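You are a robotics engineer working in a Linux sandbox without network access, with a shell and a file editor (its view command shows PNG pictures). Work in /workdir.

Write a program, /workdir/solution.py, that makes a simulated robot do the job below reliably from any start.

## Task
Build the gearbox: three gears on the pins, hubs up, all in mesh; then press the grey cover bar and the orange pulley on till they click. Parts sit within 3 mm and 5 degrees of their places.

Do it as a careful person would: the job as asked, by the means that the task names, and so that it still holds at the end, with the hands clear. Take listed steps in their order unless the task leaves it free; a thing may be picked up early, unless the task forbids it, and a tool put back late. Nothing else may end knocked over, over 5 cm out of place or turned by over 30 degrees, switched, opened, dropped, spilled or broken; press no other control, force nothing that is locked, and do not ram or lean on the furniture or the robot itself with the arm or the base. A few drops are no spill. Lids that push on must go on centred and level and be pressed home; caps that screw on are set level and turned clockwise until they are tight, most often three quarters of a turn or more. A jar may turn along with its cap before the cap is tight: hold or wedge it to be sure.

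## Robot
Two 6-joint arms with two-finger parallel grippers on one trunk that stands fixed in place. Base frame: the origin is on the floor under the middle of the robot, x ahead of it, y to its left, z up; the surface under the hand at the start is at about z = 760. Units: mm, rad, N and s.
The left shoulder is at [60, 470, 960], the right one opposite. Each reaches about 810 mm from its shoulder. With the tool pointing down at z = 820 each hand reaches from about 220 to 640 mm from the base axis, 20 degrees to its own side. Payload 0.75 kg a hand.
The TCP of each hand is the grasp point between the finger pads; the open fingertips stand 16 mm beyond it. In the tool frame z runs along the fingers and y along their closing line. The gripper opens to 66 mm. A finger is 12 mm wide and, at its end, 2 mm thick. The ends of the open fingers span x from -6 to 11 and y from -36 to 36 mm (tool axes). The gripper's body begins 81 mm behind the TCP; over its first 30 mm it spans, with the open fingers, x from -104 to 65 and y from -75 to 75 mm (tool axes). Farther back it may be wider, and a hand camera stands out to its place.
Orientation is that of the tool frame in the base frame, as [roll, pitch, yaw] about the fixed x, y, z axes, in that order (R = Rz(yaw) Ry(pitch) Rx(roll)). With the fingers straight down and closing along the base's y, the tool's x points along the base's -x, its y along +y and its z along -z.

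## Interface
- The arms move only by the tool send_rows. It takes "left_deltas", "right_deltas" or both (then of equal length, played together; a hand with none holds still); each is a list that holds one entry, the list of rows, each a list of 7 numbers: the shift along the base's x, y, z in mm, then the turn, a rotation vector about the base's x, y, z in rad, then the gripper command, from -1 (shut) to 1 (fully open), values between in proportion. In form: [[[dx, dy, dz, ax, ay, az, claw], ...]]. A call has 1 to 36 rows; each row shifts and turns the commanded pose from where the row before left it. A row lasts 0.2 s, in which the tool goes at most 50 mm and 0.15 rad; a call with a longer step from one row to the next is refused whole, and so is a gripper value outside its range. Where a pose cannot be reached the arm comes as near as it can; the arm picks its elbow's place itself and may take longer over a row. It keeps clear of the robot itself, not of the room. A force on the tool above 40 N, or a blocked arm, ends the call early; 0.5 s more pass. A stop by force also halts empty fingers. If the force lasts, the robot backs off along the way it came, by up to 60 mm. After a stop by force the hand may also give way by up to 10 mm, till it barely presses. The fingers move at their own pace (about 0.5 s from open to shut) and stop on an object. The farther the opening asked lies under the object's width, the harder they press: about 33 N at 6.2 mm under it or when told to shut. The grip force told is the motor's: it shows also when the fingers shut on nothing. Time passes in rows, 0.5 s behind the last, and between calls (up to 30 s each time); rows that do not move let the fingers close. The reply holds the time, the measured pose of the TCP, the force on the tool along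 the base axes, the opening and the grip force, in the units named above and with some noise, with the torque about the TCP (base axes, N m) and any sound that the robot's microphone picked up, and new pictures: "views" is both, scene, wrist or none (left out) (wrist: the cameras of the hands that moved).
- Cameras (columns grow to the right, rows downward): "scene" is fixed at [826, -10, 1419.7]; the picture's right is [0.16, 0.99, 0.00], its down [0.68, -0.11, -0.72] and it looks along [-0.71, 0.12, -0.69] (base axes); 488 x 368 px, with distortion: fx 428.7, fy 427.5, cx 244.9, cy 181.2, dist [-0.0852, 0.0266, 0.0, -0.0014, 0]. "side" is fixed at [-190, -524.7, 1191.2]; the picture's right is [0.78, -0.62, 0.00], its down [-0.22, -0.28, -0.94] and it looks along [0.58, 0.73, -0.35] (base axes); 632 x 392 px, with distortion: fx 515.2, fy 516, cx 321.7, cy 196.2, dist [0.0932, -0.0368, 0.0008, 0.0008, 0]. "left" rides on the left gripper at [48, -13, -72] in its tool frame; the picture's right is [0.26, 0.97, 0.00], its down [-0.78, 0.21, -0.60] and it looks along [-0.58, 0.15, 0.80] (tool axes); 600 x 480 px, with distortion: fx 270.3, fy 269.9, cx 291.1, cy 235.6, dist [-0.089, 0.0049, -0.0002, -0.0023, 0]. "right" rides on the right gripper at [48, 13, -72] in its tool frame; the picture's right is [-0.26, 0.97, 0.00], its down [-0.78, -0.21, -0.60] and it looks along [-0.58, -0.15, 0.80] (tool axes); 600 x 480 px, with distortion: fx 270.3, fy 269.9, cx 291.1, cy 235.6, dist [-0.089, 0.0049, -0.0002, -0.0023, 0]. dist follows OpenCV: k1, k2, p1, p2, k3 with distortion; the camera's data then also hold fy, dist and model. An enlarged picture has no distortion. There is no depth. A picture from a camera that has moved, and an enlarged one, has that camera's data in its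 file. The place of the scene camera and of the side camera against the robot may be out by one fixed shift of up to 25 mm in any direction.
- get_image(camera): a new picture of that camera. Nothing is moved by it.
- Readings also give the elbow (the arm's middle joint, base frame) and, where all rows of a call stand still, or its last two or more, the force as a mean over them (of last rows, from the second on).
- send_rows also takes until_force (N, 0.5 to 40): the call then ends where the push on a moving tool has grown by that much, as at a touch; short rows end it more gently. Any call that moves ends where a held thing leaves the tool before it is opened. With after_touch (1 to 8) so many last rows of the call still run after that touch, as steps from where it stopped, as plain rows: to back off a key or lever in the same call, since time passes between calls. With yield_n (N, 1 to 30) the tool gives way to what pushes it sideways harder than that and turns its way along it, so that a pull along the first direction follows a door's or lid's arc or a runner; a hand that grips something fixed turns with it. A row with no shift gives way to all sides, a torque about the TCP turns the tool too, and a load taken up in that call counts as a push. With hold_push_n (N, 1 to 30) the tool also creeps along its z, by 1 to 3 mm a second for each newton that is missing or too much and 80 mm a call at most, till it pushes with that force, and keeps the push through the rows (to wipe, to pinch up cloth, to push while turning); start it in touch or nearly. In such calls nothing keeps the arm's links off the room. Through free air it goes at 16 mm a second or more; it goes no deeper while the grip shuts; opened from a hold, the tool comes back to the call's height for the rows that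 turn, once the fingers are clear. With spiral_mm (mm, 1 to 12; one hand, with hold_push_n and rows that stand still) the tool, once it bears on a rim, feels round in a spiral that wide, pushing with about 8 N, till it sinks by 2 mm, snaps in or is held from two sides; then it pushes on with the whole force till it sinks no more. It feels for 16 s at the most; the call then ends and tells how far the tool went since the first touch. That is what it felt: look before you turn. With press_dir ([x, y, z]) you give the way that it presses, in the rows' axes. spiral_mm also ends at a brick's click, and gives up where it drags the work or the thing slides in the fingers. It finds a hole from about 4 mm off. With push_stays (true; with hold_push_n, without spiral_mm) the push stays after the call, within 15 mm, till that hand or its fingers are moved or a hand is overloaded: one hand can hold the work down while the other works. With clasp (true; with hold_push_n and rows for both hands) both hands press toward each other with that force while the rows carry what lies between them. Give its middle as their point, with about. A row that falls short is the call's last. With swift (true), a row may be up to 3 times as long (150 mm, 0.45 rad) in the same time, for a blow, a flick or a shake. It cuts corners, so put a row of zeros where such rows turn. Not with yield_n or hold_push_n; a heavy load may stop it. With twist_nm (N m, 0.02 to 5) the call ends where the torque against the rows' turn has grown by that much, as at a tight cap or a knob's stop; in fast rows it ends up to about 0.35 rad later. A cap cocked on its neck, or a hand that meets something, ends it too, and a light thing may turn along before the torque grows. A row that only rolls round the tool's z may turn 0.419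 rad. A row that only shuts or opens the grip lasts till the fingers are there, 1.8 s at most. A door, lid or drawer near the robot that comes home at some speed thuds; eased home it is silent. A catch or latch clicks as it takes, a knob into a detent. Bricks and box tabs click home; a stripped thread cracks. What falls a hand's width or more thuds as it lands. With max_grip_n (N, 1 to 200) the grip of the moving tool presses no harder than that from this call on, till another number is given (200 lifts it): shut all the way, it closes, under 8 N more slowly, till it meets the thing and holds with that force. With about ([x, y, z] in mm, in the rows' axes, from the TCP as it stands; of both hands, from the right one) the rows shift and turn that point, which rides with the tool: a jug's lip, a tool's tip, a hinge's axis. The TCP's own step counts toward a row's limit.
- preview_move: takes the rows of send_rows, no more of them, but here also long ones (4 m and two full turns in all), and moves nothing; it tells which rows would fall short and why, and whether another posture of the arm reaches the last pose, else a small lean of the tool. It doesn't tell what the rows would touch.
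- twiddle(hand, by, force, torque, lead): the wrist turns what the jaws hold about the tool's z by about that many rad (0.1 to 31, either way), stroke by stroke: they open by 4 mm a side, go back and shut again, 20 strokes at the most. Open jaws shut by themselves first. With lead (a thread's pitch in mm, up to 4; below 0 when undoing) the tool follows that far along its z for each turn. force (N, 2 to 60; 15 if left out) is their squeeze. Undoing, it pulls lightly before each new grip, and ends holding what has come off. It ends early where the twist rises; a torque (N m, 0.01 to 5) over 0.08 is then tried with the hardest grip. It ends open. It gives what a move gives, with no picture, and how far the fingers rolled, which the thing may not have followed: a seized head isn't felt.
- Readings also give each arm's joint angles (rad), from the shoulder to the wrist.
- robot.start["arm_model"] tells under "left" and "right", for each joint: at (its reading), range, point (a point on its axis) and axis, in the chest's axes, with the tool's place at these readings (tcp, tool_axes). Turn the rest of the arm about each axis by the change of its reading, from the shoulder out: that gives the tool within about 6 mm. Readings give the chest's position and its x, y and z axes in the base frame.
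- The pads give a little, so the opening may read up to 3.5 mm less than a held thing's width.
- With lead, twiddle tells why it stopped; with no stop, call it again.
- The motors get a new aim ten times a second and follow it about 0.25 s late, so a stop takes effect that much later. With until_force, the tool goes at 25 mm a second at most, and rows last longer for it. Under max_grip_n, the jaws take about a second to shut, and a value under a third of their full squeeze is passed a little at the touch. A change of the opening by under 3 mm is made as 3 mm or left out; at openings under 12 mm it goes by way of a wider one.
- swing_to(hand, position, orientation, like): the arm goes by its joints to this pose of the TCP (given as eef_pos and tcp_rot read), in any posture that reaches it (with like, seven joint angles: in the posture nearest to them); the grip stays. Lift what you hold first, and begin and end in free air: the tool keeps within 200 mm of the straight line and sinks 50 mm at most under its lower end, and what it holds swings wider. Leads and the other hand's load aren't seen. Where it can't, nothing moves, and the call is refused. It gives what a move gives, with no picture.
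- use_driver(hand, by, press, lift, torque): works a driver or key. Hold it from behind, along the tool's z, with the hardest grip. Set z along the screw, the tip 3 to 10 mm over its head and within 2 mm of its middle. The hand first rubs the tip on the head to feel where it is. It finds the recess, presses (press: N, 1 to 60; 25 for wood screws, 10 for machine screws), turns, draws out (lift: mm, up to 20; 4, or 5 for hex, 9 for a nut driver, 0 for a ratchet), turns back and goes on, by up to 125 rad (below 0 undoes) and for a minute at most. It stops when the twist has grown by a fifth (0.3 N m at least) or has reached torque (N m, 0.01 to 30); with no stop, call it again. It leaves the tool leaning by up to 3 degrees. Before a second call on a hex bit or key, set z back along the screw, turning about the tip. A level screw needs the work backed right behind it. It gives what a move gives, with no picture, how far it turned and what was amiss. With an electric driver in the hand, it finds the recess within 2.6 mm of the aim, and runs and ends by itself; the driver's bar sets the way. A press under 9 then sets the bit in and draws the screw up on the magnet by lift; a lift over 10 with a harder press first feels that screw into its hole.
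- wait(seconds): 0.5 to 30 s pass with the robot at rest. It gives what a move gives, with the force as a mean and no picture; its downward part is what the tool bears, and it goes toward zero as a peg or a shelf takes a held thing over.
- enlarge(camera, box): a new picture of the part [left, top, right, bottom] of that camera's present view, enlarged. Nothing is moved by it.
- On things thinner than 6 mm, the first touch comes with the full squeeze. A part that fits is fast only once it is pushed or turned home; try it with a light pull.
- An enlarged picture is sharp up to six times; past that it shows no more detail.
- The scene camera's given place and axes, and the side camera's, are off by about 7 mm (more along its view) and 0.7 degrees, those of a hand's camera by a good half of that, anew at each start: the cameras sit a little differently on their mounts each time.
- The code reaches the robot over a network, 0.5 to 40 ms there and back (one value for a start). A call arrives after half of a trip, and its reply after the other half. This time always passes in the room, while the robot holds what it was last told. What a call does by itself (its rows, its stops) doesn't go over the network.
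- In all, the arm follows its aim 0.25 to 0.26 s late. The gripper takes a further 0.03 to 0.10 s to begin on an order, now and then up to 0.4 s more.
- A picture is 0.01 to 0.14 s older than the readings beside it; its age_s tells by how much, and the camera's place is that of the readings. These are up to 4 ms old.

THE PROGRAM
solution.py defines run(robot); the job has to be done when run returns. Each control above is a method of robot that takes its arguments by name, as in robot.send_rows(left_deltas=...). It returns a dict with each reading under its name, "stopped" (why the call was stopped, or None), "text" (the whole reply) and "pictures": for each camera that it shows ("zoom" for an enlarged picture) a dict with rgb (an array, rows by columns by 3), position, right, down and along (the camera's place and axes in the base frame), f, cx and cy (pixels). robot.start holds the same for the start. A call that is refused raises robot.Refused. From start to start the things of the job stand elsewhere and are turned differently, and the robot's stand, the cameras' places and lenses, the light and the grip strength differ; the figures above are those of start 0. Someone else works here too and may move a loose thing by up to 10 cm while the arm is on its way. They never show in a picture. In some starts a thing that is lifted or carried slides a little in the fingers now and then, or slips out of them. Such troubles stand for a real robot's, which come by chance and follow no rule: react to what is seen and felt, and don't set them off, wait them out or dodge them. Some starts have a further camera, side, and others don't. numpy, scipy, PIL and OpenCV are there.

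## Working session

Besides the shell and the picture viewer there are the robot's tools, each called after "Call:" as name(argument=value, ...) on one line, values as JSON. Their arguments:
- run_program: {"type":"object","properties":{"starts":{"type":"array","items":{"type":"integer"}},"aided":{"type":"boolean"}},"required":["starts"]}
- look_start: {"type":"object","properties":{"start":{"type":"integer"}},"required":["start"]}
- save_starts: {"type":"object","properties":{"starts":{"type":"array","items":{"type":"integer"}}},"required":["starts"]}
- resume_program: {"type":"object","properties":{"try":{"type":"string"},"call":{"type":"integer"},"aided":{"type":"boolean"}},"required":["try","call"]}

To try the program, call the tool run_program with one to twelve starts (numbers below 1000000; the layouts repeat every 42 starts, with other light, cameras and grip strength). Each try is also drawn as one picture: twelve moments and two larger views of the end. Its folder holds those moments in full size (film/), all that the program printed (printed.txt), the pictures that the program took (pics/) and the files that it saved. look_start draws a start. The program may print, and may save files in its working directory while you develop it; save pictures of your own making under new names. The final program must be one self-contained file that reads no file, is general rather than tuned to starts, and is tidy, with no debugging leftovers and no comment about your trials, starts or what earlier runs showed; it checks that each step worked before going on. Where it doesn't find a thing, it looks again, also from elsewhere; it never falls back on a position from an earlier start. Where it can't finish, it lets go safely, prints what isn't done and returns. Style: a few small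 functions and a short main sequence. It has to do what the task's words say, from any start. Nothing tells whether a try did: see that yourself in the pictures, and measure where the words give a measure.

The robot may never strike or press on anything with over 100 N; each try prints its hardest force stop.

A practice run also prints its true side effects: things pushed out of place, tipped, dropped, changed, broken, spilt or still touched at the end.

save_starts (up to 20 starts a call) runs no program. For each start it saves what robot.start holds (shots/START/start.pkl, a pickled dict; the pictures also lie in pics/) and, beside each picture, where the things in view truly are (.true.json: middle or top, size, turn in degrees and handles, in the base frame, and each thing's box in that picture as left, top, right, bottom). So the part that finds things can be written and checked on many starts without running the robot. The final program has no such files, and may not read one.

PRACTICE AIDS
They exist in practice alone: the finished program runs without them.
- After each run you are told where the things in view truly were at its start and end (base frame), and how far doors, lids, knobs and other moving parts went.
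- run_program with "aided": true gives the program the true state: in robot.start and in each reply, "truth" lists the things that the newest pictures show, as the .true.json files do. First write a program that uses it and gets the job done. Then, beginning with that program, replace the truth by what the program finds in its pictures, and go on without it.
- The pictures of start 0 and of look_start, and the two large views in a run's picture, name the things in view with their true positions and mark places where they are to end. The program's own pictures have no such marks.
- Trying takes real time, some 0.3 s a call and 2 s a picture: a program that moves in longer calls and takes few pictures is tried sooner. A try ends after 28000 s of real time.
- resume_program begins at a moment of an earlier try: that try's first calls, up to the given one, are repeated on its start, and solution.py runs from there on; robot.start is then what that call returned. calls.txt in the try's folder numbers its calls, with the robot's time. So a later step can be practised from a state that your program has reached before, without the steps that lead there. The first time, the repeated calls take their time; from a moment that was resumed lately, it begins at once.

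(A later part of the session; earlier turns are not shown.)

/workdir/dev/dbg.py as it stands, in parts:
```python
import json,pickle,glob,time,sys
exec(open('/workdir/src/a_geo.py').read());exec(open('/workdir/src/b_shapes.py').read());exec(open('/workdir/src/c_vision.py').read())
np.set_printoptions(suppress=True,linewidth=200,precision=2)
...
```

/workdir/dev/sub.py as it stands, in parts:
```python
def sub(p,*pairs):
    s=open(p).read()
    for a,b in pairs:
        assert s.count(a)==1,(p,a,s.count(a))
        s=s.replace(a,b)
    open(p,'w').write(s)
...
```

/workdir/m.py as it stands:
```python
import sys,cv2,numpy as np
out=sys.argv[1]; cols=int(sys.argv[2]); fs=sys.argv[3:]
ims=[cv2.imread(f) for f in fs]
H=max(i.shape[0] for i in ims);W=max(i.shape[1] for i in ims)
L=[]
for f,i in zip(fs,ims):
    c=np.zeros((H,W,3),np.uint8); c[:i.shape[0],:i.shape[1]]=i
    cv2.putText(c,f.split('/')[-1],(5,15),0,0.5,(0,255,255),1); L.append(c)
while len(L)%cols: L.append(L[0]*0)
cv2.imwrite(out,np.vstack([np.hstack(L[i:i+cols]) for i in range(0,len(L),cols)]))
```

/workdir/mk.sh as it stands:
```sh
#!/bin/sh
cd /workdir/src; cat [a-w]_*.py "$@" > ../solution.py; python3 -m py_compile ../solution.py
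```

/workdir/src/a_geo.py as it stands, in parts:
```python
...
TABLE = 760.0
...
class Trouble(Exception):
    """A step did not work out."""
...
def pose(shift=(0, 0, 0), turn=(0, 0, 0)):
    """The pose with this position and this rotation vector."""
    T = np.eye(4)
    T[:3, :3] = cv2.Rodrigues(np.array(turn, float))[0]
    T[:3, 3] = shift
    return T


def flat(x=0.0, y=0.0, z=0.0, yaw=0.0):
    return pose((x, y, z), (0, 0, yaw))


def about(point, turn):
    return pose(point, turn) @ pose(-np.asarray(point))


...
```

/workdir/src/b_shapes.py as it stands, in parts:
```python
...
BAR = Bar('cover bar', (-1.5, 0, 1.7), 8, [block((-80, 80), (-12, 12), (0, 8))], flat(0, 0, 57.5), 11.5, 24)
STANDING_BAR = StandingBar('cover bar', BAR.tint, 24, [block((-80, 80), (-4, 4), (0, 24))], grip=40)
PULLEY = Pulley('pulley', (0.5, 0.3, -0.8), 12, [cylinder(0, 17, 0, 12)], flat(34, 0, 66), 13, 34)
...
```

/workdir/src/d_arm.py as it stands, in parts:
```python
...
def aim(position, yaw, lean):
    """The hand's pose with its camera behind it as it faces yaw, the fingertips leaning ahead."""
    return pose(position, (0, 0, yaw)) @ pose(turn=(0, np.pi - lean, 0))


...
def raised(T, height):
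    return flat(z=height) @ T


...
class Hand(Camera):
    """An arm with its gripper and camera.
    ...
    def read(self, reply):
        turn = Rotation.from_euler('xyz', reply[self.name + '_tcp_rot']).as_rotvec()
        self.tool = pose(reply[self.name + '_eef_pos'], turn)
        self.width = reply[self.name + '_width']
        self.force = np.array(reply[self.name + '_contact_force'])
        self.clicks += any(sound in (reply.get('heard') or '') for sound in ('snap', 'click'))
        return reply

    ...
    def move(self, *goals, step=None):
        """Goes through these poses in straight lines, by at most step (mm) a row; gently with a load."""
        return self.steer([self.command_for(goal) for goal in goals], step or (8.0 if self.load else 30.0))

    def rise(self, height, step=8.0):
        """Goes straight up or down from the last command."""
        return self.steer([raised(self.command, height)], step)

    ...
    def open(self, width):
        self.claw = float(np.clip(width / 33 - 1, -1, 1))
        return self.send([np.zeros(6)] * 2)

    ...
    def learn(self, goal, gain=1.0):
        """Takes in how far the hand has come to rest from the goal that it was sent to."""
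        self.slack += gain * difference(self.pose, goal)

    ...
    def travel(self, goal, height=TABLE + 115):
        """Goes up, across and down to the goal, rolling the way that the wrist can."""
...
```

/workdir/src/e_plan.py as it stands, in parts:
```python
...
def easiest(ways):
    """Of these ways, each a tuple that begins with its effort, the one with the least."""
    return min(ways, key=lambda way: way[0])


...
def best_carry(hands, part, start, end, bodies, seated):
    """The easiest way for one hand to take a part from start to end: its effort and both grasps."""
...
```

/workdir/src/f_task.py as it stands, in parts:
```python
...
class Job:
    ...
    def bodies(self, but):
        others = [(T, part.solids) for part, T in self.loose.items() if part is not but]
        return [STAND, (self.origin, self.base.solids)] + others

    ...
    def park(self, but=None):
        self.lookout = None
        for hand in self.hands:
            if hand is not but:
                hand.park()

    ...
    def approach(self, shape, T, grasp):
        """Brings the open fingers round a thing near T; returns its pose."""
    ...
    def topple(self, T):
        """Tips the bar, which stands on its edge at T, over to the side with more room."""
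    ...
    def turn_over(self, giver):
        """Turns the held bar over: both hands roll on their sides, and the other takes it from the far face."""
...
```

```bash
cd /workdir; cat src/f_task.py
```

```text
# ---------------------------------------------------------------- the job

class Job:
    """The robot's hands and cameras, and where the things were last seen."""

    def __init__(self, robot):
        self.troubles = Trouble, robot.Refused
        self.scene = Camera(robot, 'scene')
        self.hands = [Hand(robot, 'left'), Hand(robot, 'right')]
        self.base, self.origin = Base(), None
        self.loose, self.bench, self.lookout = {}, None, None

    @property
    def holder(self):
        return next((hand for hand in self.hands if hand.load), None)

    @property
    def clicks(self):
        return sum(hand.clicks for hand in self.hands)

    def bodies(self, but):
        others = [(T, part.solids) for part, T in self.loose.items() if part is not but]
        return [STAND, (self.origin, self.base.solids)] + others

    def over(self, part):
        """The pose over its seat at which a part is lined up."""
        return self.origin @ raised(part.seat, 40)

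    def other(self, hand):
        return next(other for other in self.hands if other is not hand)

    def park(self, but=None):
        self.lookout = None
        for hand in self.hands:
            if hand is not but:
                hand.park()

    def stance(self, point):
        """The empty hand that gets to this point most easily, with its lean and facing; the other makes way."""
        ways = [Grasp(hand.effort(aim(point, hand.bearing(point), lean)), hand, lean, hand.bearing(point))
                for hand in self.hands if not hand.load for lean in LEANS[2:] + (0.65, 0.8)]
        effort, hand, lean, facing = easiest(ways)
        if effort == np.inf:
            raise Trouble('a place is out of reach')
        self.park(but=hand)
        hand.open(66)
        return hand, lean, facing

    # ---- looking

    def inspect(self, shape, T, hand, lean, facing):
        """Looks at a thing from close by and returns its pose as this hand measures it."""
        hand.travel(viewpoint(hand, shape, T, lean, facing))
        return hand.locate(shape, T)

    def seek(self, shape, last):
        """Looks for a thing with the scene camera, first where it was."""
        anywhere = spot(self.scene, shape, flat(400, 0, TABLE), (220, 400), plausible=lambda T: self.bench.inside(T) > 18)
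        return find(self.scene, shape, [] if last is None else [last], anywhere)

    def search(self, shape):
        """Looks for a thing all over the bench with the hands' cameras."""
        for y, x in itertools.product((0, -160, 160, -320, 320), (330, 480)):
            with suppress(Trouble):
                T = flat(x, y, TABLE)
                hand, lean, facing = self.stance(T[:3, 3] + 90 * UP)
                hand.travel(viewpoint(hand, shape, T, lean, facing))
                found = find(hand, shape, spot(hand, shape, T, 95))
                if found is not None:
                    return on_bench(hand.calibrate(shape, found, on_bench(found)))
        raise Trouble(f'the {shape.name} is nowhere to be seen')

    def survey(self):
        """Finds the base and the loose parts anew, with the arms out of the way."""
        self.park()
        self.bench = BenchMap(self.scene.view())
        found = self.seek(self.base, self.origin)
        self.origin = self.search(self.base) if found is None else on_bench(found)
        if found is not None and not self.scene.shift.any():
            close = self.inspect(self.base, self.origin, *self.stance(found[:3, 3] + 90 * UP))
            self.scene.shift, self.origin = (close - found)[:3, 3], on_bench(close)
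            return self.survey()
        away = self.base.parts + tuple(hand.load for hand in self.hands)
        places = {part: self.seek(part, self.loose.get(part)) for part in PARTS if part not in away}
        self.loose = {part: resting(T) for part, T in places.items() if T is not None}
        log('survey', show(self.origin), *[None if T is None else T[:3, 3].round() for part, T in places.items()])

    def post_lookout(self, hand):
        """Brings the other hand to where it sees the base under the part that this hand holds."""
        other = self.other(hand)
        other.open(66)
        other.travel(lookout_pose(other, self.origin, hand.bodies()))
        self.lookout = other, other.locate(self.base, on_bench(self.origin))

    def see_base(self, hand):
        self.origin = follow(hand.zoom(apply(self.origin, self.base.corners), 3), self.base, upright(self.origin), 2.7)

    def watch(self, hand):
        """Measures the held part and the base; returns how far the part is from its seat."""
        hand.see_load()
        T = hand.pose @ hand.held
        if self.lookout:
            other, origin = self.lookout
            across = origin @ inv(self.origin)
            view = other.zoom(np.vstack([apply(origin, self.base.corners), apply(across @ T, hand.load.corners)]), 8)
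            view.blockers += [(across @ B, solids) for B, solids in hand.bodies()]
            seen = follow(view, hand.load, across @ T, 0.3)
            view.blockers.append((seen, hand.load.solids))
            self.lookout = other, follow(view, self.base, upright(origin), 2.7)
            self.origin = T @ inv(seen) @ self.lookout[1]
        else:
            self.see_base(hand)
        log('watch', hand, self, inv(self.origin @ hand.load.seat) @ hand.pose @ hand.held)
        return (T - self.origin @ hand.load.seat)[:3, 3]

    def is_seated(self, part):
        """Looks whether the part sits on its seat. If so it counts as one with the base; if it is near, as loose."""
        count = PARTS.index(part)
        self.base, whole = Base(PARTS[:count]), Base(PARTS[:count + 1])
        with suppress(Trouble):
            hand, lean, facing = self.stance(apply(self.origin @ part.seat, part.height * UP))
            self.origin = self.inspect(whole, on_bench(self.origin), hand, lean, facing)
            seat = self.origin @ part.seat
            T = follow(hand.zoom(apply(seat, part.corners), 14), part, seat)
            log('placed', part.name, show(inv(seat) @ T))
            if (abs(inv(seat) @ T)[:3, 3] < (2.5, 2.5, 3.5)).all() and tilt_of(inv(seat) @ T) < 0.08:
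                self.base = whole
                self.loose.pop(part, None)
            else:
                self.loose[part] = T
        return self.base is whole

    # ---- fetching

    def free_spots(self, part):
        """Poses in which the part could lie on the bare bench between the arms, well spread."""
        spots = []
        for x, y in itertools.product(range(250, 440, 15), range(-210, 211, 15)):
            for yaw in [0] if part.round else np.arange(12) * np.pi / 6:
                T = flat(x, y, TABLE, yaw)
                points = apply(T, part.solids[0].corners[::2] * 0.95 if part.round else np.outer(range(-80, 81, 16), (1, 0, 0)))
                room = min(self.bench.room(points), 40) - (0 if part.round else 12)
                if room > 18:
                    spots.append((min(room, clearance(points, self.bodies(part)) - 12), T))
        chosen = []
        for room, T in sorted(spots, key=lambda spot: abs(spot[1][1, 3]) / 40 - spot[0]):
            if room > 12 and all(norm(T[:2, 3] - S[:2, 3]) > 50 or abs(wrap(yaw_of(T) - yaw_of(S))) > 0.3 for S in chosen):
                chosen.append(T)
        return chosen[:12 if part.round else 48]

    def onward(self, part, T):
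        return best_carry(self.hands, part, T, self.over(part), self.bodies(part), True)

    def detour(self, part, T):
        """What it adds to the effort to lay the part down at T on its way."""
        return 2 + min(self.onward(part, T)[0], 50)

    def choose_grasp(self, part):
        """The grasp for taking the part to its seat or, where that is awkward, to a better spot first."""
        ways = [self.onward(part, self.loose[part])[:2]]
        for T in self.free_spots(part) if ways[0][0] > AWKWARD else ():
            effort, grasp, _ = best_carry(self.hands, part, self.loose[part], T, self.bodies(part), False)
            if effort < np.inf:
                ways.append((effort + self.detour(part, T), grasp))
        effort, grasp = easiest(ways)
        if effort == np.inf:
            raise Trouble(f'the {part.name} is out of reach')
        return grasp

    def approach(self, shape, T, grasp):
        """Brings the open fingers round a thing near T; returns its pose."""
        _, hand, lean, facing = grasp
        log('plan', shape.name, hand.name, lean, round(wrap(facing - hand.bearing(T[:3, 3])), 1))
        self.park(but=hand)
        hand.open(66)
        T = self.inspect(shape, T, hand, lean, facing)

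        def look():
            nonlocal T
            T = hand.calibrate(shape, follow(hand.zoom(apply(T, shape.corners), 8), shape, T), T)
            return grasp_pose(shape, T, lean, facing)

        hand.open(shape.grip + 16)
        hand.settle(grasp_pose(shape, T, lean, facing), look, (shape.height + 12, 6, 0, 0, 0, 0), (1.5, 2.5, 1.3), shape.height + 16)
        return T

    def pick(self, part):
        grasp = self.choose_grasp(part)
        grasp.hand.grip(part, self.approach(part, self.loose[part], grasp))
        del self.loose[part]
        grasp.hand.rise(30)
        grasp.hand.see_load()

    def topple(self, T):
        """Tips the bar, which stands on its edge at T, over to the side with more room."""
        bodies = self.bodies(BAR)
        grasp = easiest(grasp for hand in self.hands for lean in LEANS for grasp in grasps(hand, STANDING_BAR, T, lean, bodies))
        if grasp.effort == np.inf:
            raise Trouble('the cover bar stands on its edge out of reach')
        T = self.approach(STANDING_BAR, T, grasp)
        beside = [np.linspace(*apply(T, [(-80, y, 0), (80, y, 0)]), 11) for y in (-40, 40)]
        way = max(beside, key=lambda points: min(self.bench.room(points), clearance(points, bodies)))[5] - T[:3, 3]
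        grasp.hand.move(pose(way) @ grasp.hand.pose, step=3)
        grasp.hand.rise(50)

    def turn_over(self, giver):
        """Turns the held bar over: both hands roll on their sides, and the other takes it from the far face."""
        taker = self.other(giver)
        taker.open(66)
        giver.travel(pose((380, 0, TABLE + 175), (-giver.side * np.pi / 2, 0, 0)) @ aim((0, 0, 0), 0, giver.lean))
        giver.see_load()
        T = giver.pose @ giver.held @ pose((0, 0, BAR.height), (np.pi, 0, 0))

        def goal():
            return T @ flat(yaw=0 if T[0, 0] > 0 else np.pi) @ aim((28, 0, -2), 0, 0.2)

        for back in (110, 60, 25, 0):
            taker.travel(goal() @ flat(z=-back))
            taker.learn(goal() @ flat(z=-back))
            seen = find(taker, BAR, [T @ flat(x, y) for x in (0, -18, 18) for y in (0, -18, 18)])
            if seen is None:
                raise Trouble('the other hand does not see the cover bar')
            T = seen
            log('take', back, show(inv(goal()) @ taker.pose), taker.force, giver.force)
        taker.grip(BAR, T)
        giver.load = None
        giver.open(66)
        giver.park()
        taker.see_load()

    def deliver(self, hand, to_seat=True):
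        """Takes the held part to its seat or, where that is awkward, to a better spot; tells whether to its seat."""
        part = hand.load
        direct, facing = hand.placing(self.over(part)) if to_seat else (np.inf, None)
        ways = [(direct, None)]
        for T in self.free_spots(part) if direct > AWKWARD else ():
            effort, turned = hand.placing(T, self.bodies(part))
            if effort < np.inf:
                ways.append((effort + self.detour(part, T), hand.carrying(T, turned)))
        effort, aside = easiest(ways)
        if effort == np.inf:
            raise Trouble(f'there is no place in reach for the {part.name}')
        if aside is None:
            self.set_on(hand, facing)
        else:
            hand.set_down(aside)
        return aside is None

    # ---- fitting

    def set_on(self, hand, facing):
        """Lines the held part up over its pins, brings it down on them and lets go."""
        part, beside = hand.load, False
        clear = 8 + (BLUE.seat[2, 3] + BLUE.height - part.seat[2, 3] if part is BAR else part.entry)

        def goal_at(height):
            return hand.carrying(self.origin @ raised(part.seat, height), facing)

        def look():
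            self.watch(hand)
            return goal_at(clear)

        self.origin = self.inspect(self.base, on_bench(self.origin), hand, hand.lean, facing)
        hand.travel(goal_at(clear + 20))
        if part is BAR:
            self.post_lookout(hand)
        for _ in range(6):
            if not beside:
                hand.settle(look(), look, (8, 0, 0, 0, 0), (1.3, 1.3, 3))
            hand.land(goal_at(part.entry - 5), clear - part.entry + 12)
            offset = self.watch(hand)
            beside = offset[2] > part.entry - 2 and norm(offset[:2]) > 1.15
            if beside:
                hand.slack[:2] -= 0.7 * offset[:2]
            elif self.lower(hand, offset) < part.entry - 8:
                return hand.let_go(8 if part.teeth else 16)
            hand.rise(clear - part.entry + 22)
        raise Trouble(f'the {part.name} does not find its pins')

    def lower(self, hand, offset):
        """Slides the part down its pins, feeling round where it bears on their tips; returns the gap that is left."""
        snags = 0
        while offset[2] > 3.5 and norm(offset[:2]) < 3.5 and snags < 3:
            gap = offset[2]
            if hand.force[2] < 6:
                hand.rise(-min(gap, 15), 2)
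            elif snags == 0 or gap < hand.load.entry - 4:
                hand.push(8, yield_n=3)
            else:
                hand.push(10, spiral_mm=4)
            offset = self.watch(hand)
            snags += offset[2] > gap - 1
        hand.ease()
        return offset[2]

    def press(self, part):
        """Presses the part down with the fingertips, one on either side of its hole; tells whether it clicked."""
        hand, lean, facing = self.stance(apply(self.origin @ part.seat, part.height * UP))

        def goal():
            return aim(apply(self.origin @ part.seat, (part.height + 8) * UP), facing, lean) @ pose((5 * lean, 0, 0))

        def look():
            self.see_base(hand)
            return goal()

        clicks = self.clicks
        hand.open(16 if part.round else 12)
        hand.travel(raised(goal(), 30))
        hand.settle(look(), look, (10, 0, 0, 0), (2, 2, 3))
        hand.rise(-8, 2)
        for force in (12, 20, 26, 30, 30, 30):
            if self.clicks == clicks:
                hand.push(force, yield_n=1)
                log('press', force, hand.force, hand.pose[:3, 3] - goal()[:3, 3])
        hand.ease()
        hand.rise(40)
        return self.clicks > clicks

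    def recover(self, part):
        """Finds a part that is neither in a hand nor on its seat, and has it lie flat."""
        standing = self.seek(STANDING_BAR, None) if part is BAR else None
        if standing is not None:
            self.topple(on_bench(standing))
            self.survey()
        if part not in self.loose:
            self.loose[part] = self.search(part)

    def attempt(self, part, clicks):
        """Goes on with a part from wherever it is now; returns True once it is on for good."""
        self.survey()
        lying = part in self.loose and self.loose[part][2, 3] < TABLE + 22
        if not (self.holder or lying or self.is_seated(part) or part in self.loose):
            self.recover(part)
        if part in self.loose:
            self.pick(part)
        if self.holder:
            if not self.deliver(self.holder):
                return False
            if not self.is_seated(part):
                raise Trouble(f'the {part.name} is not on its seat')
        if part.teeth or self.clicks > clicks or self.press(part) or self.press(part):
            return True
        if part is BAR:  # its faces look alike, but it clicks on only one way up
            self.base, self.loose[part] = Base(PARTS[:3]), self.origin @ part.seat
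            self.pick(part)
            self.turn_over(self.holder)
            self.deliver(self.holder, to_seat=False)
        raise Trouble(f'the {part.name} does not click')

    def fit(self, part):
        """Fits one part. After a failed step it looks afresh; after every third it takes the part anew."""
        clicks, reasons = self.clicks, [f'the {part.name} cannot be brought to its seat']
        for number in range(1, 15):
            try:
                if self.holder and number % 3 == 0:
                    self.deliver(self.holder, to_seat=False)
                if self.attempt(part, clicks):
                    return
            except self.troubles as trouble:
                reasons.append(str(trouble))
                log('trouble:', trouble)
            if reasons.count(reasons[-1]) > 4:
                break
        raise Trouble(reasons[-1])

    def finish(self):
        """Lays down what is still held and takes the hands clear."""
        if self.holder:
            with suppress(*self.troubles):
                self.deliver(self.holder, to_seat=False)
        self.park()


def run(robot):
    job = Job(robot)
    debug_start(robot, job)
    left = list(PARTS)
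    try:
        for hand in job.hands:
            hand.find_fingertips()
        while left:
            job.fit(left[0])
            left.pop(0)
    except job.troubles as trouble:
        print(f'Not fitted: {", ".join(part.name for part in left)} ({trouble}).')
    job.finish()
```

```bash
cd /workdir; cat > src/x_r.py <<'E'
RESUME=(3,3)
def PRE(robot):
    last=[None]
    class R:
        start=dict(robot.start);Refused=robot.Refused
        def __getattr__(s,k):
            def f(**kw):
                o=getattr(robot,k)(**kw)
                if k=='send_rows':last[0]=o
                return o
            return f
    R.start['pictures']={c:robot.get_image(camera=c)['pictures'][c] for c in('scene','left','right')}
    R.start['arm_model']={h:{'point':[0,[60,y,0]]} for h,y in(('left',470),('right',-470))};R.start['chest position']=[0,0,960]
    r=R();L,Rr=Hand(r,'left'),Hand(r,'right');L.claw=-1
    def bar():
        t=[t for t in robot.get_image(camera='scene')['truth'] if t['name']=='cover bar'][0];print(t['centre'],t['yaw'],t['tilt']);return t
    L.move(raised(L.pose,60),step=8)
    L.move(pose((380,0,TABLE+175),(-np.pi/2,0,0))@aim((0,0,0),0,L.lean),step=8)
    t=bar();c=np.array(t['centre'])
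    g=aim(c+(45,0,-4),0,0)
    Rr.open(50);Rr.travel(raised(g,50));Rr.learn(raised(g,50));Rr.move(g,step=5);Rr.open(0);print(Rr.width)
    L.open(66);L.move(pose((0,120,0))@L.pose,step=10);L.park();t=bar()
    g=pose((-20,-130,0))@about(Rr.pose[:3,3],(0,0,.5))@Rr.pose
    Rr.move(g,step=8);Rr.learn(g);t=bar()
    Rr.rise(790-t['centre'][2]);t=bar();Rr.rise(769-t['centre'][2],2);t=bar()
    Rr.open(30);Rr.rise(80);t=bar()
    assert 768<t['centre'][2]<780
    return last[0]
E
./mk.sh x_dbg.py x_r.py
```

```text
(no output)
```

Call:
resume_program(try="029_start27", call=218, aided=true)

```text
start 27: the program crashed; ended at 372 s after 23 calls; force stops 0; side effects: none; picture: runs/037_start27/film.png
truly, at the start (base frame, mm): gearbox base middle [425.0, 179.0, 794.0], turned 95.0 degrees; white gear middle [364.0, -59.0, 768.0], turned -15.0 degrees; red gear middle [405.0, -139.0, 768.0], turned -13.0 degrees; blue gear middle [451.0, -22.0, 776.0], turned -149.0 degrees; cover bar middle [293.0, 50.0, 764.0], turned -80.0 degrees; pulley middle [505.0, -101.0, 766.0], turned -21.0 degrees; test button middle [576.0, 188.0, 780.0], slid to -0.0 (shut 0.0, open 2.0); yellow battery tester middle [595.0, 205.0, 774.0], turned -94.0 degrees; yellow bell button middle [602.0, 373.0, 779.0], slid to -0.0 (shut 0.0, open 2.0); green practice board middle [545.0, 15.0, 774.0], turned -90.0 degrees; steel board holder middle [545.0, 15.0, 767.0], turned -90.0 degrees; servo dial middle [603.0, 419.0, 790.0], turned to 0.0 degrees (shut 0.0, open 180.0); soldering iron middle [611.0, -106.0, 799.0], turned -90.0 degrees; motor switch middle [593.0, 469.0, 782.0], slid to 0.0 (shut 0.0, open 12.0); soldering iron rest middle [610.0, -90.0, 783.0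], turned -90.0 degrees; yellow propeller middle [700.0, 320.0, 806.0], turned to -0.0 degrees (shut 0.0, open 360.0)
truly, at the end (base frame, mm): gearbox base middle [425.0, 179.0, 794.0], turned 95.0 degrees; white gear middle [427.0, 151.0, 800.0], turned 1.0 degrees; red gear middle [425.0, 180.0, 807.0], turned 14.0 degrees; blue gear middle [421.0, 213.0, 822.0], turned -133.0 degrees; cover bar middle [373.0, -72.0, 764.0], turned 16.0 degrees; pulley middle [505.0, -101.0, 766.0], turned -21.0 degrees; soldering iron middle [611.0, -106.0, 799.0], turned -90.0 degrees; soldering iron rest middle [610.0, -90.0, 783.0], turned -90.0 degrees; servo dial middle [603.0, 419.0, 790.0], turned to 0.0 degrees (shut 0.0, open 180.0); yellow bell button middle [602.0, 373.0, 779.0], slid to -0.0 (shut 0.0, open 2.0); green practice board middle [545.0, 15.0, 774.0], turned -90.0 degrees; motor switch middle [593.0, 469.0, 782.0], slid to 0.0 (shut 0.0, open 12.0); steel board holder middle [545.0, 15.0, 767.0], turned -90.0 degrees; test button middle [576.0, 188.0, 780.0], slid to -0.0 (shut 0.0, open 2.0); board power switch middle [591.0, 507.0, 782.0], slid to 0.0 (shut 0.0, open 12.0); yellow battery tester middle [595.0, 205.0, 774.0], turned -94.0 degrees
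truly, parts that move: test button slides from 0 (shut) to 2 (open) mm: -0 at the start, -0 to -0 on the way, -0 at the end; yellow bell button slides from 0 (shut) to 2 (open) mm: -0 at the start, -0 to -0 on the way, -0 at the end; servo dial turns from 0 (shut) to 180 (open) degrees: 0 at the start, 0 to 0 on the way, 0 at the end; motor switch slides from 0 (shut) to 12 (open) mm: 0 at the start, 0 to 0 on the way, 0 at the end; yellow propeller turns from 0 (shut) to 360 (open) degrees: -0 at the start, -0 to -0 on the way, -0 at the end; kitchen scale tare button slides from 0 (shut) to 2 (open) mm: -0 at the start, -0 to -0 on the way, -0 at the end; top desk drawer slides from 0 (shut) to 360 (open) mm: 0 at the start, 0 to 0 on the way, 0 at the end; spray head slides from 0 (shut) to 5 (open) mm: -0 at the start, -0 to -0 on the way, -0 at the end
[386.0, -6.0, 949.0] 1.0 89
0.0
[373.0, -72.0, 764.0] 16.0 0
[373.0, -72.0, 764.0] 16.0 0
[373.0, -72.0, 764.0] 16.0 0
[373.0, -72.0, 764.0] 16.0 0
[373.0, -72.0, 764.0] 16.0 0
Traceback (most recent call last):
  File "solution.py", line 1415, in run
    st=dict(PRE(robot) if PRE else robot.start);st['pictures']={c:robot.get_image(camera=c)['pictures'][c] for c in('scene','left','right')}
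            ~~~^^^^^^^
  File "solution.py", line 1450, in PRE
    assert 768<t['centre'][2]<780
           ^^^^^^^^^^^^^^^^^^^^^^
AssertionError
```

```bash
cd /workdir; sed -i 's/g=aim(c+(45,0,-4),0,0)/g=aim(c+(45,0,-16),0,0)/; s/Rr.open(0);print(Rr.width)/Rr.open(0);print(Rr.width,Rr.pose[:3,3]);Rr.view();assert Rr.width>3/' src/x_r.py; ./mk.sh x_dbg.py x_r.py
```

```text
(no output)
```

Call:
resume_program(try="029_start27", call=218, aided=true)

```text
start 27: the program crashed; ended at 353 s after 11 calls; force stops 0; side effects: gear cover is still touched; picture: runs/038_start27/film.png
truly, at the start (base frame, mm): gearbox base middle [425.0, 179.0, 794.0], turned 95.0 degrees; white gear middle [364.0, -59.0, 768.0], turned -15.0 degrees; red gear middle [405.0, -139.0, 768.0], turned -13.0 degrees; blue gear middle [451.0, -22.0, 776.0], turned -149.0 degrees; cover bar middle [293.0, 50.0, 764.0], turned -80.0 degrees; pulley middle [505.0, -101.0, 766.0], turned -21.0 degrees; test button middle [576.0, 188.0, 780.0], slid to -0.0 (shut 0.0, open 2.0); yellow battery tester middle [595.0, 205.0, 774.0], turned -94.0 degrees; yellow bell button middle [602.0, 373.0, 779.0], slid to -0.0 (shut 0.0, open 2.0); green practice board middle [545.0, 15.0, 774.0], turned -90.0 degrees; steel board holder middle [545.0, 15.0, 767.0], turned -90.0 degrees; servo dial middle [603.0, 419.0, 790.0], turned to 0.0 degrees (shut 0.0, open 180.0); soldering iron middle [611.0, -106.0, 799.0], turned -90.0 degrees; motor switch middle [593.0, 469.0, 782.0], slid to 0.0 (shut 0.0, open 12.0); soldering iron rest middle [610.0, -90.0, 783.0], turned -90.0 degrees; yellow propeller middle [700.0, 320.0, 806.0], turned to -0.0 degrees (shut 0.0, open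 360.0)
truly, at the end (base frame, mm): gearbox base middle [425.0, 179.0, 794.0], turned 95.0 degrees; white gear middle [427.0, 151.0, 800.0], turned 1.0 degrees; red gear middle [425.0, 180.0, 807.0], turned 14.0 degrees; blue gear middle [421.0, 213.0, 822.0], turned -133.0 degrees; cover bar middle [385.0, -6.0, 948.0], turned 2.0 degrees; pulley middle [505.0, -101.0, 766.0], turned -21.0 degrees; green practice board middle [545.0, 15.0, 774.0], turned -90.0 degrees; steel board holder middle [545.0, 15.0, 767.0], turned -90.0 degrees; soldering iron middle [611.0, -106.0, 799.0], turned -90.0 degrees; soldering iron rest middle [610.0, -90.0, 783.0], turned -90.0 degrees; test button middle [576.0, 188.0, 780.0], slid to -0.0 (shut 0.0, open 2.0); white battery charger middle [670.0, 65.0, 777.0], turned -88.0 degrees; yellow battery tester middle [595.0, 205.0, 774.0], turned -94.0 degrees; spray head middle [795.0, -45.0, 883.0], slid to -0.0 (shut 0.0, open 5.0); flux remover spray bottle middle [795.0, -45.0, 816.0], turned -90.0 degrees; soldering iron lead middle [723.0, -234.0, 766.0]
truly, parts that move: test button slides from 0 (shut) to 2 (open) mm: -0 at the start, -0 to -0 on the way, -0 at the end; yellow bell button slides from 0 (shut) to 2 (open) mm: -0 at the start, -0 to -0 on the way, -0 at the end; servo dial turns from 0 (shut) to 180 (open) degrees: 0 at the start, 0 to 0 on the way, 0 at the end; motor switch slides from 0 (shut) to 12 (open) mm: 0 at the start, 0 to 0 on the way, 0 at the end; yellow propeller turns from 0 (shut) to 360 (open) degrees: -0 at the start, -0 to -0 on the way, -0 at the end; kitchen scale tare button slides from 0 (shut) to 2 (open) mm: -0 at the start, -0 to -0 on the way, -0 at the end; top desk drawer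 slides from 0 (shut) to 360 (open) mm: 0 at the start, 0 to 0 on the way, 0 at the end; spray head slides from 0 (shut) to 5 (open) mm: -0 at the start, -0 to -0 on the way, -0 at the end
[386.0, -6.0, 949.0] 2.0 89
0.0 [417.36 -43.65 972.61]
Traceback (most recent call last):
  File "solution.py", line 1415, in run
    st=dict(PRE(robot) if PRE else robot.start);st['pictures']={c:robot.get_image(camera=c)['pictures'][c] for c in('scene','left','right')}
            ~~~^^^^^^^
  File "solution.py", line 1444, in PRE
    Rr.open(50);Rr.travel(raised(g,50));Rr.learn(raised(g,50));Rr.move(g,step=5);Rr.open(0);print(Rr.width,Rr.pose[:3,3]);Rr.view();assert Rr.width>3
                                                                                                                                           ^^^^^^^^^^
AssertionError
```

```bash
cd /workdir; sed -i 's/g=aim(c+(45,0,-16),0,0)/g=aim(c+(-62,0,-6),0,0.75)/; s/Rr.travel(raised(g,50));Rr.learn(raised(g,50));Rr.move(g,step=5)/Rr.travel(raised(g,50));print(difference(Rr.pose,raised(g,50)));Rr.learn(raised(g,50));print(Rr.move(g,step=5)["text"][-300:])/; s/pose((380,0,TABLE+175)/pose((420,0,TABLE+175)/' src/x_r.py; ./mk.sh x_dbg.py x_r.py
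```

```text
(no output)
```

Call:
resume_program(try="029_start27", call=218, aided=true)

```text
start 27: the program ran to its end; ended at 1476 s after 399 calls; force stops 0; side effects: none; picture: runs/039_start27/film.png
truly, at the start (base frame, mm): gearbox base middle [425.0, 179.0, 794.0], turned 95.0 degrees; white gear middle [364.0, -59.0, 768.0], turned -15.0 degrees; red gear middle [405.0, -139.0, 768.0], turned -13.0 degrees; blue gear middle [451.0, -22.0, 776.0], turned -149.0 degrees; cover bar middle [293.0, 50.0, 764.0], turned -80.0 degrees; pulley middle [505.0, -101.0, 766.0], turned -21.0 degrees; test button middle [576.0, 188.0, 780.0], slid to -0.0 (shut 0.0, open 2.0); yellow battery tester middle [595.0, 205.0, 774.0], turned -94.0 degrees; yellow bell button middle [602.0, 373.0, 779.0], slid to -0.0 (shut 0.0, open 2.0); green practice board middle [545.0, 15.0, 774.0], turned -90.0 degrees; steel board holder middle [545.0, 15.0, 767.0], turned -90.0 degrees; servo dial middle [603.0, 419.0, 790.0], turned to 0.0 degrees (shut 0.0, open 180.0); soldering iron middle [611.0, -106.0, 799.0], turned -90.0 degrees; motor switch middle [593.0, 469.0, 782.0], slid to 0.0 (shut 0.0, open 12.0); soldering iron rest middle [610.0, -90.0, 783.0], turned -90.0 degrees; yellow propeller middle [700.0, 320.0, 806.0], turned to -0.0 degrees (shut 0.0, open 360.0)
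truly, at the end (base frame, mm): gearbox base middle [425.0, 179.0, 794.0], turned 95.0 degrees; white gear middle [427.0, 151.0, 800.0], turned 1.0 degrees; red gear middle [425.0, 180.0, 807.0], turned 14.0 degrees; blue gear middle [421.0, 213.0, 822.0], turned -133.0 degrees; cover bar middle [381.0, -73.0, 772.0], turned 31.0 degrees; pulley middle [505.0, -101.0, 766.0], turned -21.0 degrees; empty white reel middle [485.0, -545.0, 772.0], turned -70.0 degrees; tester contact spring middle [571.0, 232.0, 785.0], slid to -0.0 (shut 0.0, open 2.0); servo dial middle [603.0, 419.0, 790.0], turned to 0.0 degrees (shut 0.0, open 180.0); yellow bell button middle [602.0, 373.0, 779.0], slid to -0.0 (shut 0.0, open 2.0); motor switch middle [593.0, 469.0, 782.0], slid to 0.0 (shut 0.0, open 12.0); board power switch middle [591.0, 507.0, 782.0], slid to 0.0 (shut 0.0, open 12.0); test button middle [576.0, 188.0, 780.0], slid to -0.0 (shut 0.0, open 2.0); top desk drawer middle [435.0, -469.0, 618.0], slid to 0.0 (shut 0.0, open 360.0); yellow battery tester middle [595.0, 205.0, 774.0], turned -94.0 degrees; mug middle [580.0, -620.0, 807.0], turned -120.0 degrees
truly, parts that move: test button slides from 0 (shut) to 2 (open) mm: -0 at the start, -0 to -0 on the way, -0 at the end; yellow bell button slides from 0 (shut) to 2 (open) mm: -0 at the start, -0 to -0 on the way, -0 at the end; servo dial turns from 0 (shut) to 180 (open) degrees: 0 at the start, 0 to 0 on the way, 0 at the end; motor switch slides from 0 (shut) to 12 (open) mm: 0 at the start, 0 to 0 on the way, 0 at the end; yellow propeller turns from 0 (shut) to 360 (open) degrees: -0 at the start, -0 to -0 on the way, -0 at the end; kitchen scale tare button slides from 0 (shut) to 2 (open) mm: -0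 at the start, -0 to -0 on the way, -0 at the end; top desk drawer slides from 0 (shut) to 360 (open) mm: 0 at the start, 0 to 0 on the way, 0 at the end; spray head slides from 0 (shut) to 5 (open) mm: -0 at the start, -0 to -0 on the way, -0 at the end
[426.0, -5.0, 948.0] 1.0 89
[-2.22  4.71  8.29  0.03 -0.   -0.  ]
49.9
right_gripper_force: 0.0
right_joint angles: [1.243, 0.532, 0.0, 1.312, -0.799, 1.138, 1.545]
right_elbow: [126.0, -277.0, 1188.0]
right joints allow a turn about the tool's z of: [1.396, -4.538]
chest position: [-0.0, -0.0, 960.0]
chest axes: [[1.0, 0.0, 0.0], [0.0, 1.0, 0.0], [0.0, 0.0, 1.0]]
7.7 [368.28  -4.98 946.26]
[425.0, 6.0, 944.0] -1.0 89
[398.0, -93.0, 942.0] 28.0 90
[392.0, -88.0, 796.0] 30.0 89
[391.0, -89.0, 773.0] 30.0 89
[390.0, -88.0, 772.0] 30.0 90
c75 #38 the cover bar is not where it was
c146 #80 the cover bar is not where it was
c217 #122 the cover bar is not where it was
c300 #171 the cover bar is not where it was
c371 #213 the cover bar is not where it was
Not fitted: cover bar, pulley (the cover bar is not where it was).
```

```bash
cd /workdir; cat runs/039_start27/log.txt | head -60 | cut -c1-220; cat mv.sh
```

```text
c2 #-1 fingers 370 0.9 [ 4.4  0.9 11. ] q 
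c5 #-1 fingers 370 0.91 [ 0.1  1.5 12.5] q 
c23 #9 survey [425.44 180.75 760.  ] [ 0.    0.   94.56] None [ 505. -102.  766.] q 0.91 0.46 0.44 0.47 0.22 0.47 0.36 0.94
c34 #16 plan cover bar right 0.0 -0.3 q 0.37 0.37 0.24 0.19 0.20 0.26 0.97
c41 #18 settle 36.0 [ -4.9   5.8 -46.9] [1.1 1.3 2.2] q 0.70 0.79
c43 #19 settle 6 [-1.5  3.  -5.3] [1.6 1.4 2. ] q 0.74
c45 #20 settle 0 [0.2 0.5 1.2] [0.6 2.  3.1] q 0.88
c57 #27 survey [425.42 180.77 760.  ] [ 0.    0.   94.55] None [ 505. -102.  765.] q 0.90 0.44 0.43 0.45 0.22 0.24 0.93
c65 #32 plan cover bar right 0.0 -0.4 q 0.53 0.36 0.47 0.02 0.02
c75 #38 trouble: the cover bar is not where it was q 0.31 0.29 0.12 0.11 0.21 0.05
c86 #46 survey [425.42 180.76 760.  ] [ 0.    0.   94.55] None [ 505. -102.  766.] q 0.90 0.33 0.47 0.45 0.48 0.23 0.22 0.94
c97 #53 plan cover bar right 0.0 -0.4 q 0.37 0.35 0.27 0.24 0.21 0.21 0.95
c104 #55 settle 36.0 [ -2.    0.4 -35.1] [0.  1.5 1.5] q 0.94 0.83
c106 #56 settle 6 [ 0.3  0.6 -6.6] [0.1 0.  3.2] q 0.79
c108 #57 settle 0 [-1.4 -0.1 -0. ] [1.1 1.5 2.7] q 0.84
c120 #64 survey [425.42 180.77 760.  ] [ 0.    0.   94.55] None [ 505. -102.  766.] q 0.89 0.47 0.44 0.24 0.46 0.23 0.93
c136 #74 plan cover bar right 0.0 -0.4 q 0.39 0.03 0.03 0.52 0.25 0.34 0.27 0.23
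c146 #80 trouble: the cover bar is not where it was q 0.30 0.29 0.25 0.23 0.06 0.03
c157 #88 survey [425.36 180.84 760.  ] [ 0.    0.   94.55] None [ 505. -102.  765.] q 0.91 0.47 0.43 0.44 0.47 0.22 0.24 0.94
c168 #95 plan cover bar right 0.0 -0.4 q 0.39 0.36 0.25 0.25 0.20 0.18 0.95
c175 #97 settle 36.0 [ -3.3   0.8 -39.2] [0.5 0.7 2.2] q 0.90 0.84
c177 #98 settle 6 [-2.   0.9 -6.5] [0.4 1.8 2.5] q 0.83
c179 #99 settle 0 [ 1.3 -0.6 -0.1] [0.7 1.1 2.8] q 0.82
c191 #106 survey [425.42 180.77 760.  ] [ 0.    0.   94.55] None [ 505. -102.  766.] q 0.90 0.50 0.22 0.44 0.45 0.18 0.93
c207 #116 plan cover bar right 0.1 -0.4 q 0.44 0.51 0.02 0.53 0.25 0.36 0.27 0.26
c217 #122 trouble: the cover bar is not where it was q 0.31 0.30 0.29 0.24 0.09 0.07
c228 #130 survey [425.39 180.82 760.  ] [ 0.    0.   94.55] None [ 505. -102.  766.] q 0.91 0.45 0.45 0.44 0.21 0.47 0.24 0.94
c239 #137 plan cover bar right 0.0 -0.4 q 0.40 0.40 0.25 0.25 0.26 0.16 0.96
c246 #139 settle 36.0 [ -2.    0.6 -35.8] [1.2 1.1 2.5] q 0.94 0.80
c248 #140 settle 6 [-0.6  0.6 -6.2] [0.3 1.2 2.2] q 0.81
c250 #141 settle 0 [ 3.6 -0.4 -0.7] [0.5 1.6 2.5] q 0.88
c252 #142 settle 0 [-3.9 -0.5  0.3] [1.3 1.2 2.7] q 0.81
c254 #143 settle 0 [0.9 0.  0.7] [0.5 1.7 2.1] q 0.83
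c266 #150 survey [425.37 180.83 760.  ] [ 0.    0.   94.55] None [ 505. -102.  766.] q 0.91 0.35 0.44 0.23 0.47 0.24 0.92
c291 #165 plan cover bar right 0.2 -0.4 q 0.34 0.32 0.26 0.00 0.00 0.56 0.00 0.00
c300 #171 trouble: the cover bar is not where it was q 0.22 0.33 0.31 0.29 0.24 0.05
c311 #179 survey [425.39 180.8  760.  ] [ 0.    0.   94.55] None [ 505. -102.  766.] q 0.90 0.29 0.34 0.46 0.43 0.22 0.28 0.93
c322 #186 plan cover bar right 0.0 -0.4 q 0.37 0.37 0.24 0.25 0.21 0.19 0.96
c329 #188 settle 36.0 [ -2.4  -0.1 -36.9] [0.9 2.  1.9] q 0.94 0.79
c331 #189 settle 6 [-1.5  0.3 -6.2] [0.2 2.6 2.3] q 0.78
c333 #190 settle 0 [ 0.8  0.1 -0.1] [0.7 1.5 2.7] q 0.80
c345 #197 survey [425.46 180.72 760.  ] [ 0.    0.   94.55] None [ 505. -102.  765.] q 0.90 0.44 0.45 0.46 0.22 0.20 0.93
c361 #207 plan cover bar right 0.0 -0.4 q 0.37 0.02 0.02 0.54 0.25 0.35 0.32 0.26
c371 #213 trouble: the cover bar is not where it was q 0.33 0.30 0.27 0.30 0.23 0.03
#!/bin/sh
# mv.sh run[_start] cols scale n...
d=$(ls -d runs/$1*|head -1);c=$2;s=$3;shift 3;f=""
for n in "$@"; do f="$f $d/d$(printf %03d $n).jpg"; done
python3 m.py v/a.png $c $f && python3 -c "
import cv2;i=cv2.imread('v/a.png');cv2.imwrite('v/a.png',cv2.resize(i,None,fx=$s,fy=$s,interpolation=cv2.INTER_AREA))"
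```

```bash
cd /workdir; ./mv.sh 039_start27 4 0.6 16 17 20 22 28 31 33 57 58 
```

```text
(no output)
```

View /workdir/v/a.png

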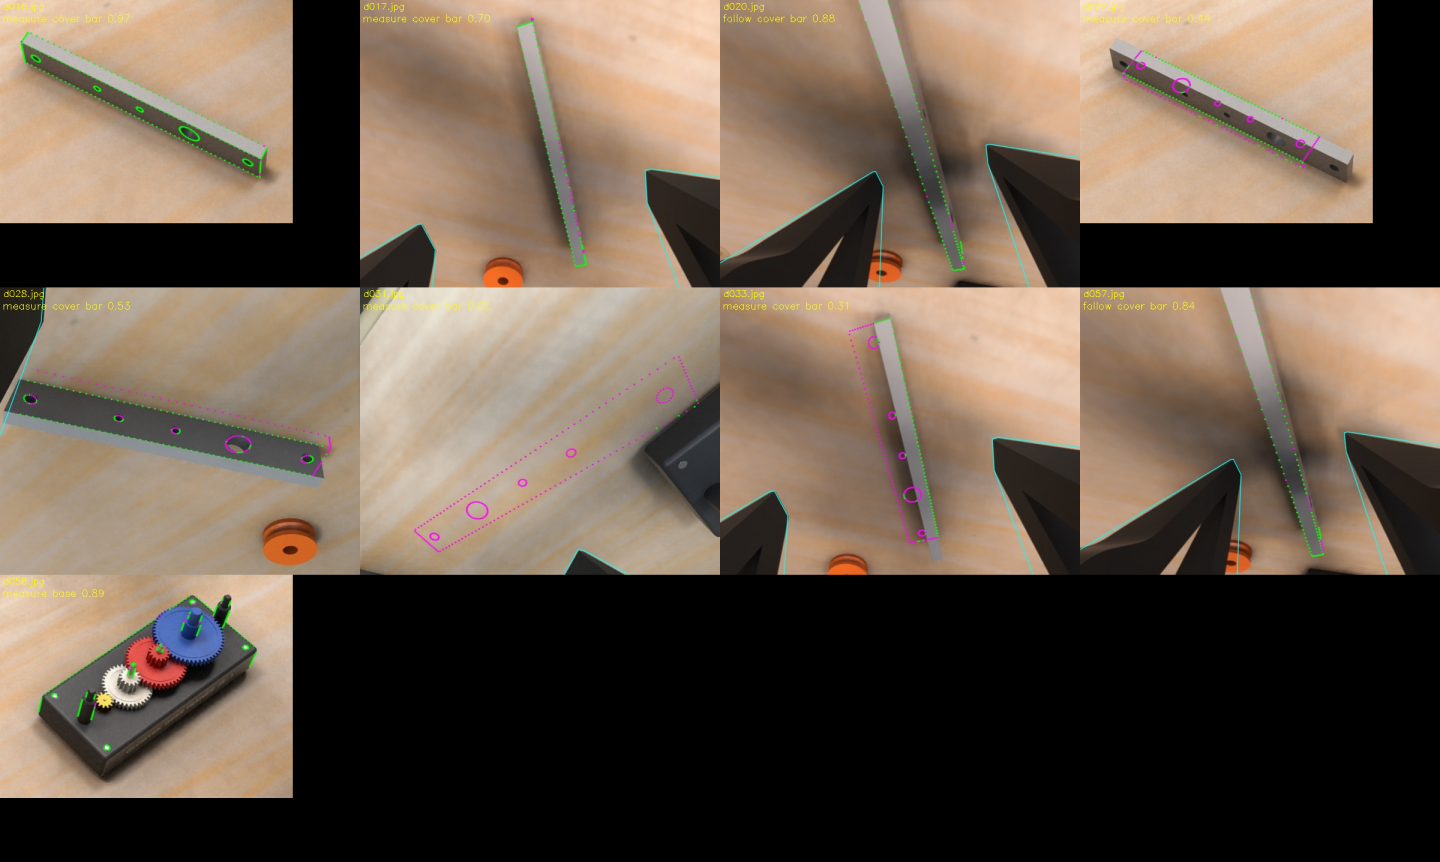

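```bash
cd /workdir; cat dev/sub.py; python3 - <<'E'
exec(open('dev/sub.py').read())
s=open('src/f_task.py').read()
a=s.index('    def topple(self, T):');b=s.index('    def turn_over(self, giver):')
s=s[:a]+'''    def topple(self, T):
        """Takes the bar, which stands on its edge at T, rolls it past its balance and lets it down on its face."""
        effort, grasp, turn = easiest(
            best_carry(self.hands, STANDING_BAR, T, about(T[:3, 3], turn) @ T, self.bodies(BAR), False)[:2] + (turn,)
            for turn in np.outer((0.6, -0.6), T[:3, 0]))
        if effort == np.inf:
            raise Trouble('the cover bar stands on its edge out of reach')
        hand, T = grasp.hand, self.approach(STANDING_BAR, T, grasp)
        hand.open(0)
        hand.move(raised(hand.pose, 15), raised(about(T[:3, 3], turn) @ hand.pose, 15), step=8)
        hand.rise(TABLE + 17 - hand.pose[2, 3], 2)
        hand.open(20)
        hand.move(hand.pose @ flat(z=-60), step=8)

'''+s[b:]
open('src/f_task.py','w').write(s)
sub('src/b_shapes.py',('(0, 24))], grip=40)','(0, 24))], grip=24)'))
E
cat > src/x_r.py <<'E'
RESUME=(3,3)
E
./mk.sh x_dbg.py x_r.py; grep -n "" runs/039_start27/calls.txt | sed -n '1,3p;236,250p' | cut -c1-200
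```

```text
def sub(p,*pairs):
    s=open(p).read()
    for a,b in pairs:
        assert s.count(a)==1,(p,a,s.count(a))
        s=s.replace(a,b)
    open(p,'w').write(s)
def block(p,start,end,new):
    s=open(p).read();assert s.count(start)==1,(start,s.count(start));i=s.index(start);j=s.index(end,i+1)
    open(p,'w').write(s[:i]+new+s[j:])
1:1 1.0 s send_rows
2:2 3.4 s send_rows
3:3 3.4 s get_image
236:236 372.0 s send_rows
237:237 372.1 s get_image
238:238 375.4 s send_rows
239:239 375.4 s get_image
240:240 376.6 s send_rows
241:241 379.3 s send_rows
242:242 379.4 s get_image
243:243 379.4 s get_image
244:244 379.4 s get_image
245:245 379.5 s get_image
246:246 380.5 s send_rows
247:247 380.5 s get_image
248:248 381.8 s send_rows
249:249 385.4 s send_rows
250:250 385.4 s get_image
```

Call:
resume_program(try="039_start27", call=241, aided=true)

```text
start 27: the program ran to its end; ended at 821 s after 221 calls; force stops 0; side effects: none; picture: runs/040_start27/film.png
truly, at the start (base frame, mm): gearbox base middle [425.0, 179.0, 794.0], turned 95.0 degrees; white gear middle [364.0, -59.0, 768.0], turned -15.0 degrees; red gear middle [405.0, -139.0, 768.0], turned -13.0 degrees; blue gear middle [451.0, -22.0, 776.0], turned -149.0 degrees; cover bar middle [293.0, 50.0, 764.0], turned -80.0 degrees; pulley middle [505.0, -101.0, 766.0], turned -21.0 degrees; test button middle [576.0, 188.0, 780.0], slid to -0.0 (shut 0.0, open 2.0); yellow battery tester middle [595.0, 205.0, 774.0], turned -94.0 degrees; yellow bell button middle [602.0, 373.0, 779.0], slid to -0.0 (shut 0.0, open 2.0); green practice board middle [545.0, 15.0, 774.0], turned -90.0 degrees; steel board holder middle [545.0, 15.0, 767.0], turned -90.0 degrees; servo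 dial middle [603.0, 419.0, 790.0], turned to 0.0 degrees (shut 0.0, open 180.0); soldering iron middle [611.0, -106.0, 799.0], turned -90.0 degrees; motor switch middle [593.0, 469.0, 782.0], slid to 0.0 (shut 0.0, open 12.0); soldering iron rest middle [610.0, -90.0, 783.0], turned -90.0 degrees; yellow propeller middle [700.0, 320.0, 806.0], turned to -0.0 degrees (shut 0.0, open 360.0)
truly, at the end (base frame, mm): gearbox base middle [425.0, 179.0, 794.0], turned 95.0 degrees; white gear middle [428.0, 151.0, 800.0], turned 1.0 degrees; red gear middle [425.0, 180.0, 807.0], turned 14.0 degrees; blue gear middle [422.0, 213.0, 822.0], turned -133.0 degrees; cover bar middle [425.0, 179.0, 821.0], turned 95.0 degrees; pulley middle [422.0, 213.0, 832.0], turned 56.0 degrees; empty white reel middle [485.0, -545.0, 772.0], turned -70.0 degrees; servo dial middle [603.0, 419.0, 790.0], turned to 0.0 degrees (shut 0.0, open 180.0); yellow bell button middle [602.0, 373.0, 779.0], slid to -0.0 (shut 0.0, open 2.0); motor switch middle [593.0, 469.0, 782.0], slid to 0.0 (shut 0.0, open 12.0); board power switch middle [591.0, 507.0, 782.0], slid to 0.0 (shut 0.0, open 12.0); test button middle [576.0, 188.0, 780.0], slid to -0.0 (shut 0.0, open 2.0); top desk drawer middle [435.0, -469.0, 618.0], slid to 0.0 (shut 0.0, open 360.0); yellow battery tester middle [595.0, 205.0, 774.0], turned -94.0 degrees; mug middle [580.0, -620.0, 807.0], turned -120.0 degrees
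truly, parts that move: test button slides from 0 (shut) to 2 (open) mm: -0 at the start, -0 to -0 on the way, -0 at the end; yellow bell button slides from 0 (shut) to 2 (open) mm: -0 at the start, -0 to -0 on the way, -0 at the end; servo dial turns from 0 (shut) to 180 (open) degrees: 0 at the start, 0 to 0 on the way, 0 at the end; motor switch slides from 0 (shut) to 12 (open) mm: 0 at the start, 0 to 0 on the way, 0 at the end; yellow propeller turns from 0 (shut) to 360 (open) degrees: -0 at the start, -0 to -0 on the way, -0 at the end; kitchen scale tare button slides from 0 (shut) to 2 (open) mm: -0 at the start, -0 to -0 on the way, -0 at the end; top desk drawer slides from 0 (shut) to 360 (open) mm: 0 at the start, 0 to 0 on the way, 0 at the end; spray head slides from 0 (shut) to 5 (open) mm: -0 at the start, -0 to -0 on the way, -0 at the end
c135 #58 heard: snap
c215 #88 heard: snap
```

```bash
cd /workdir; ./mk.sh x_dbg.py; df -h /workdir | tail -1; du -sh runs
```

```text
/dev/vda        252G  4.0G   78G   5% /
2.4G	runs
```

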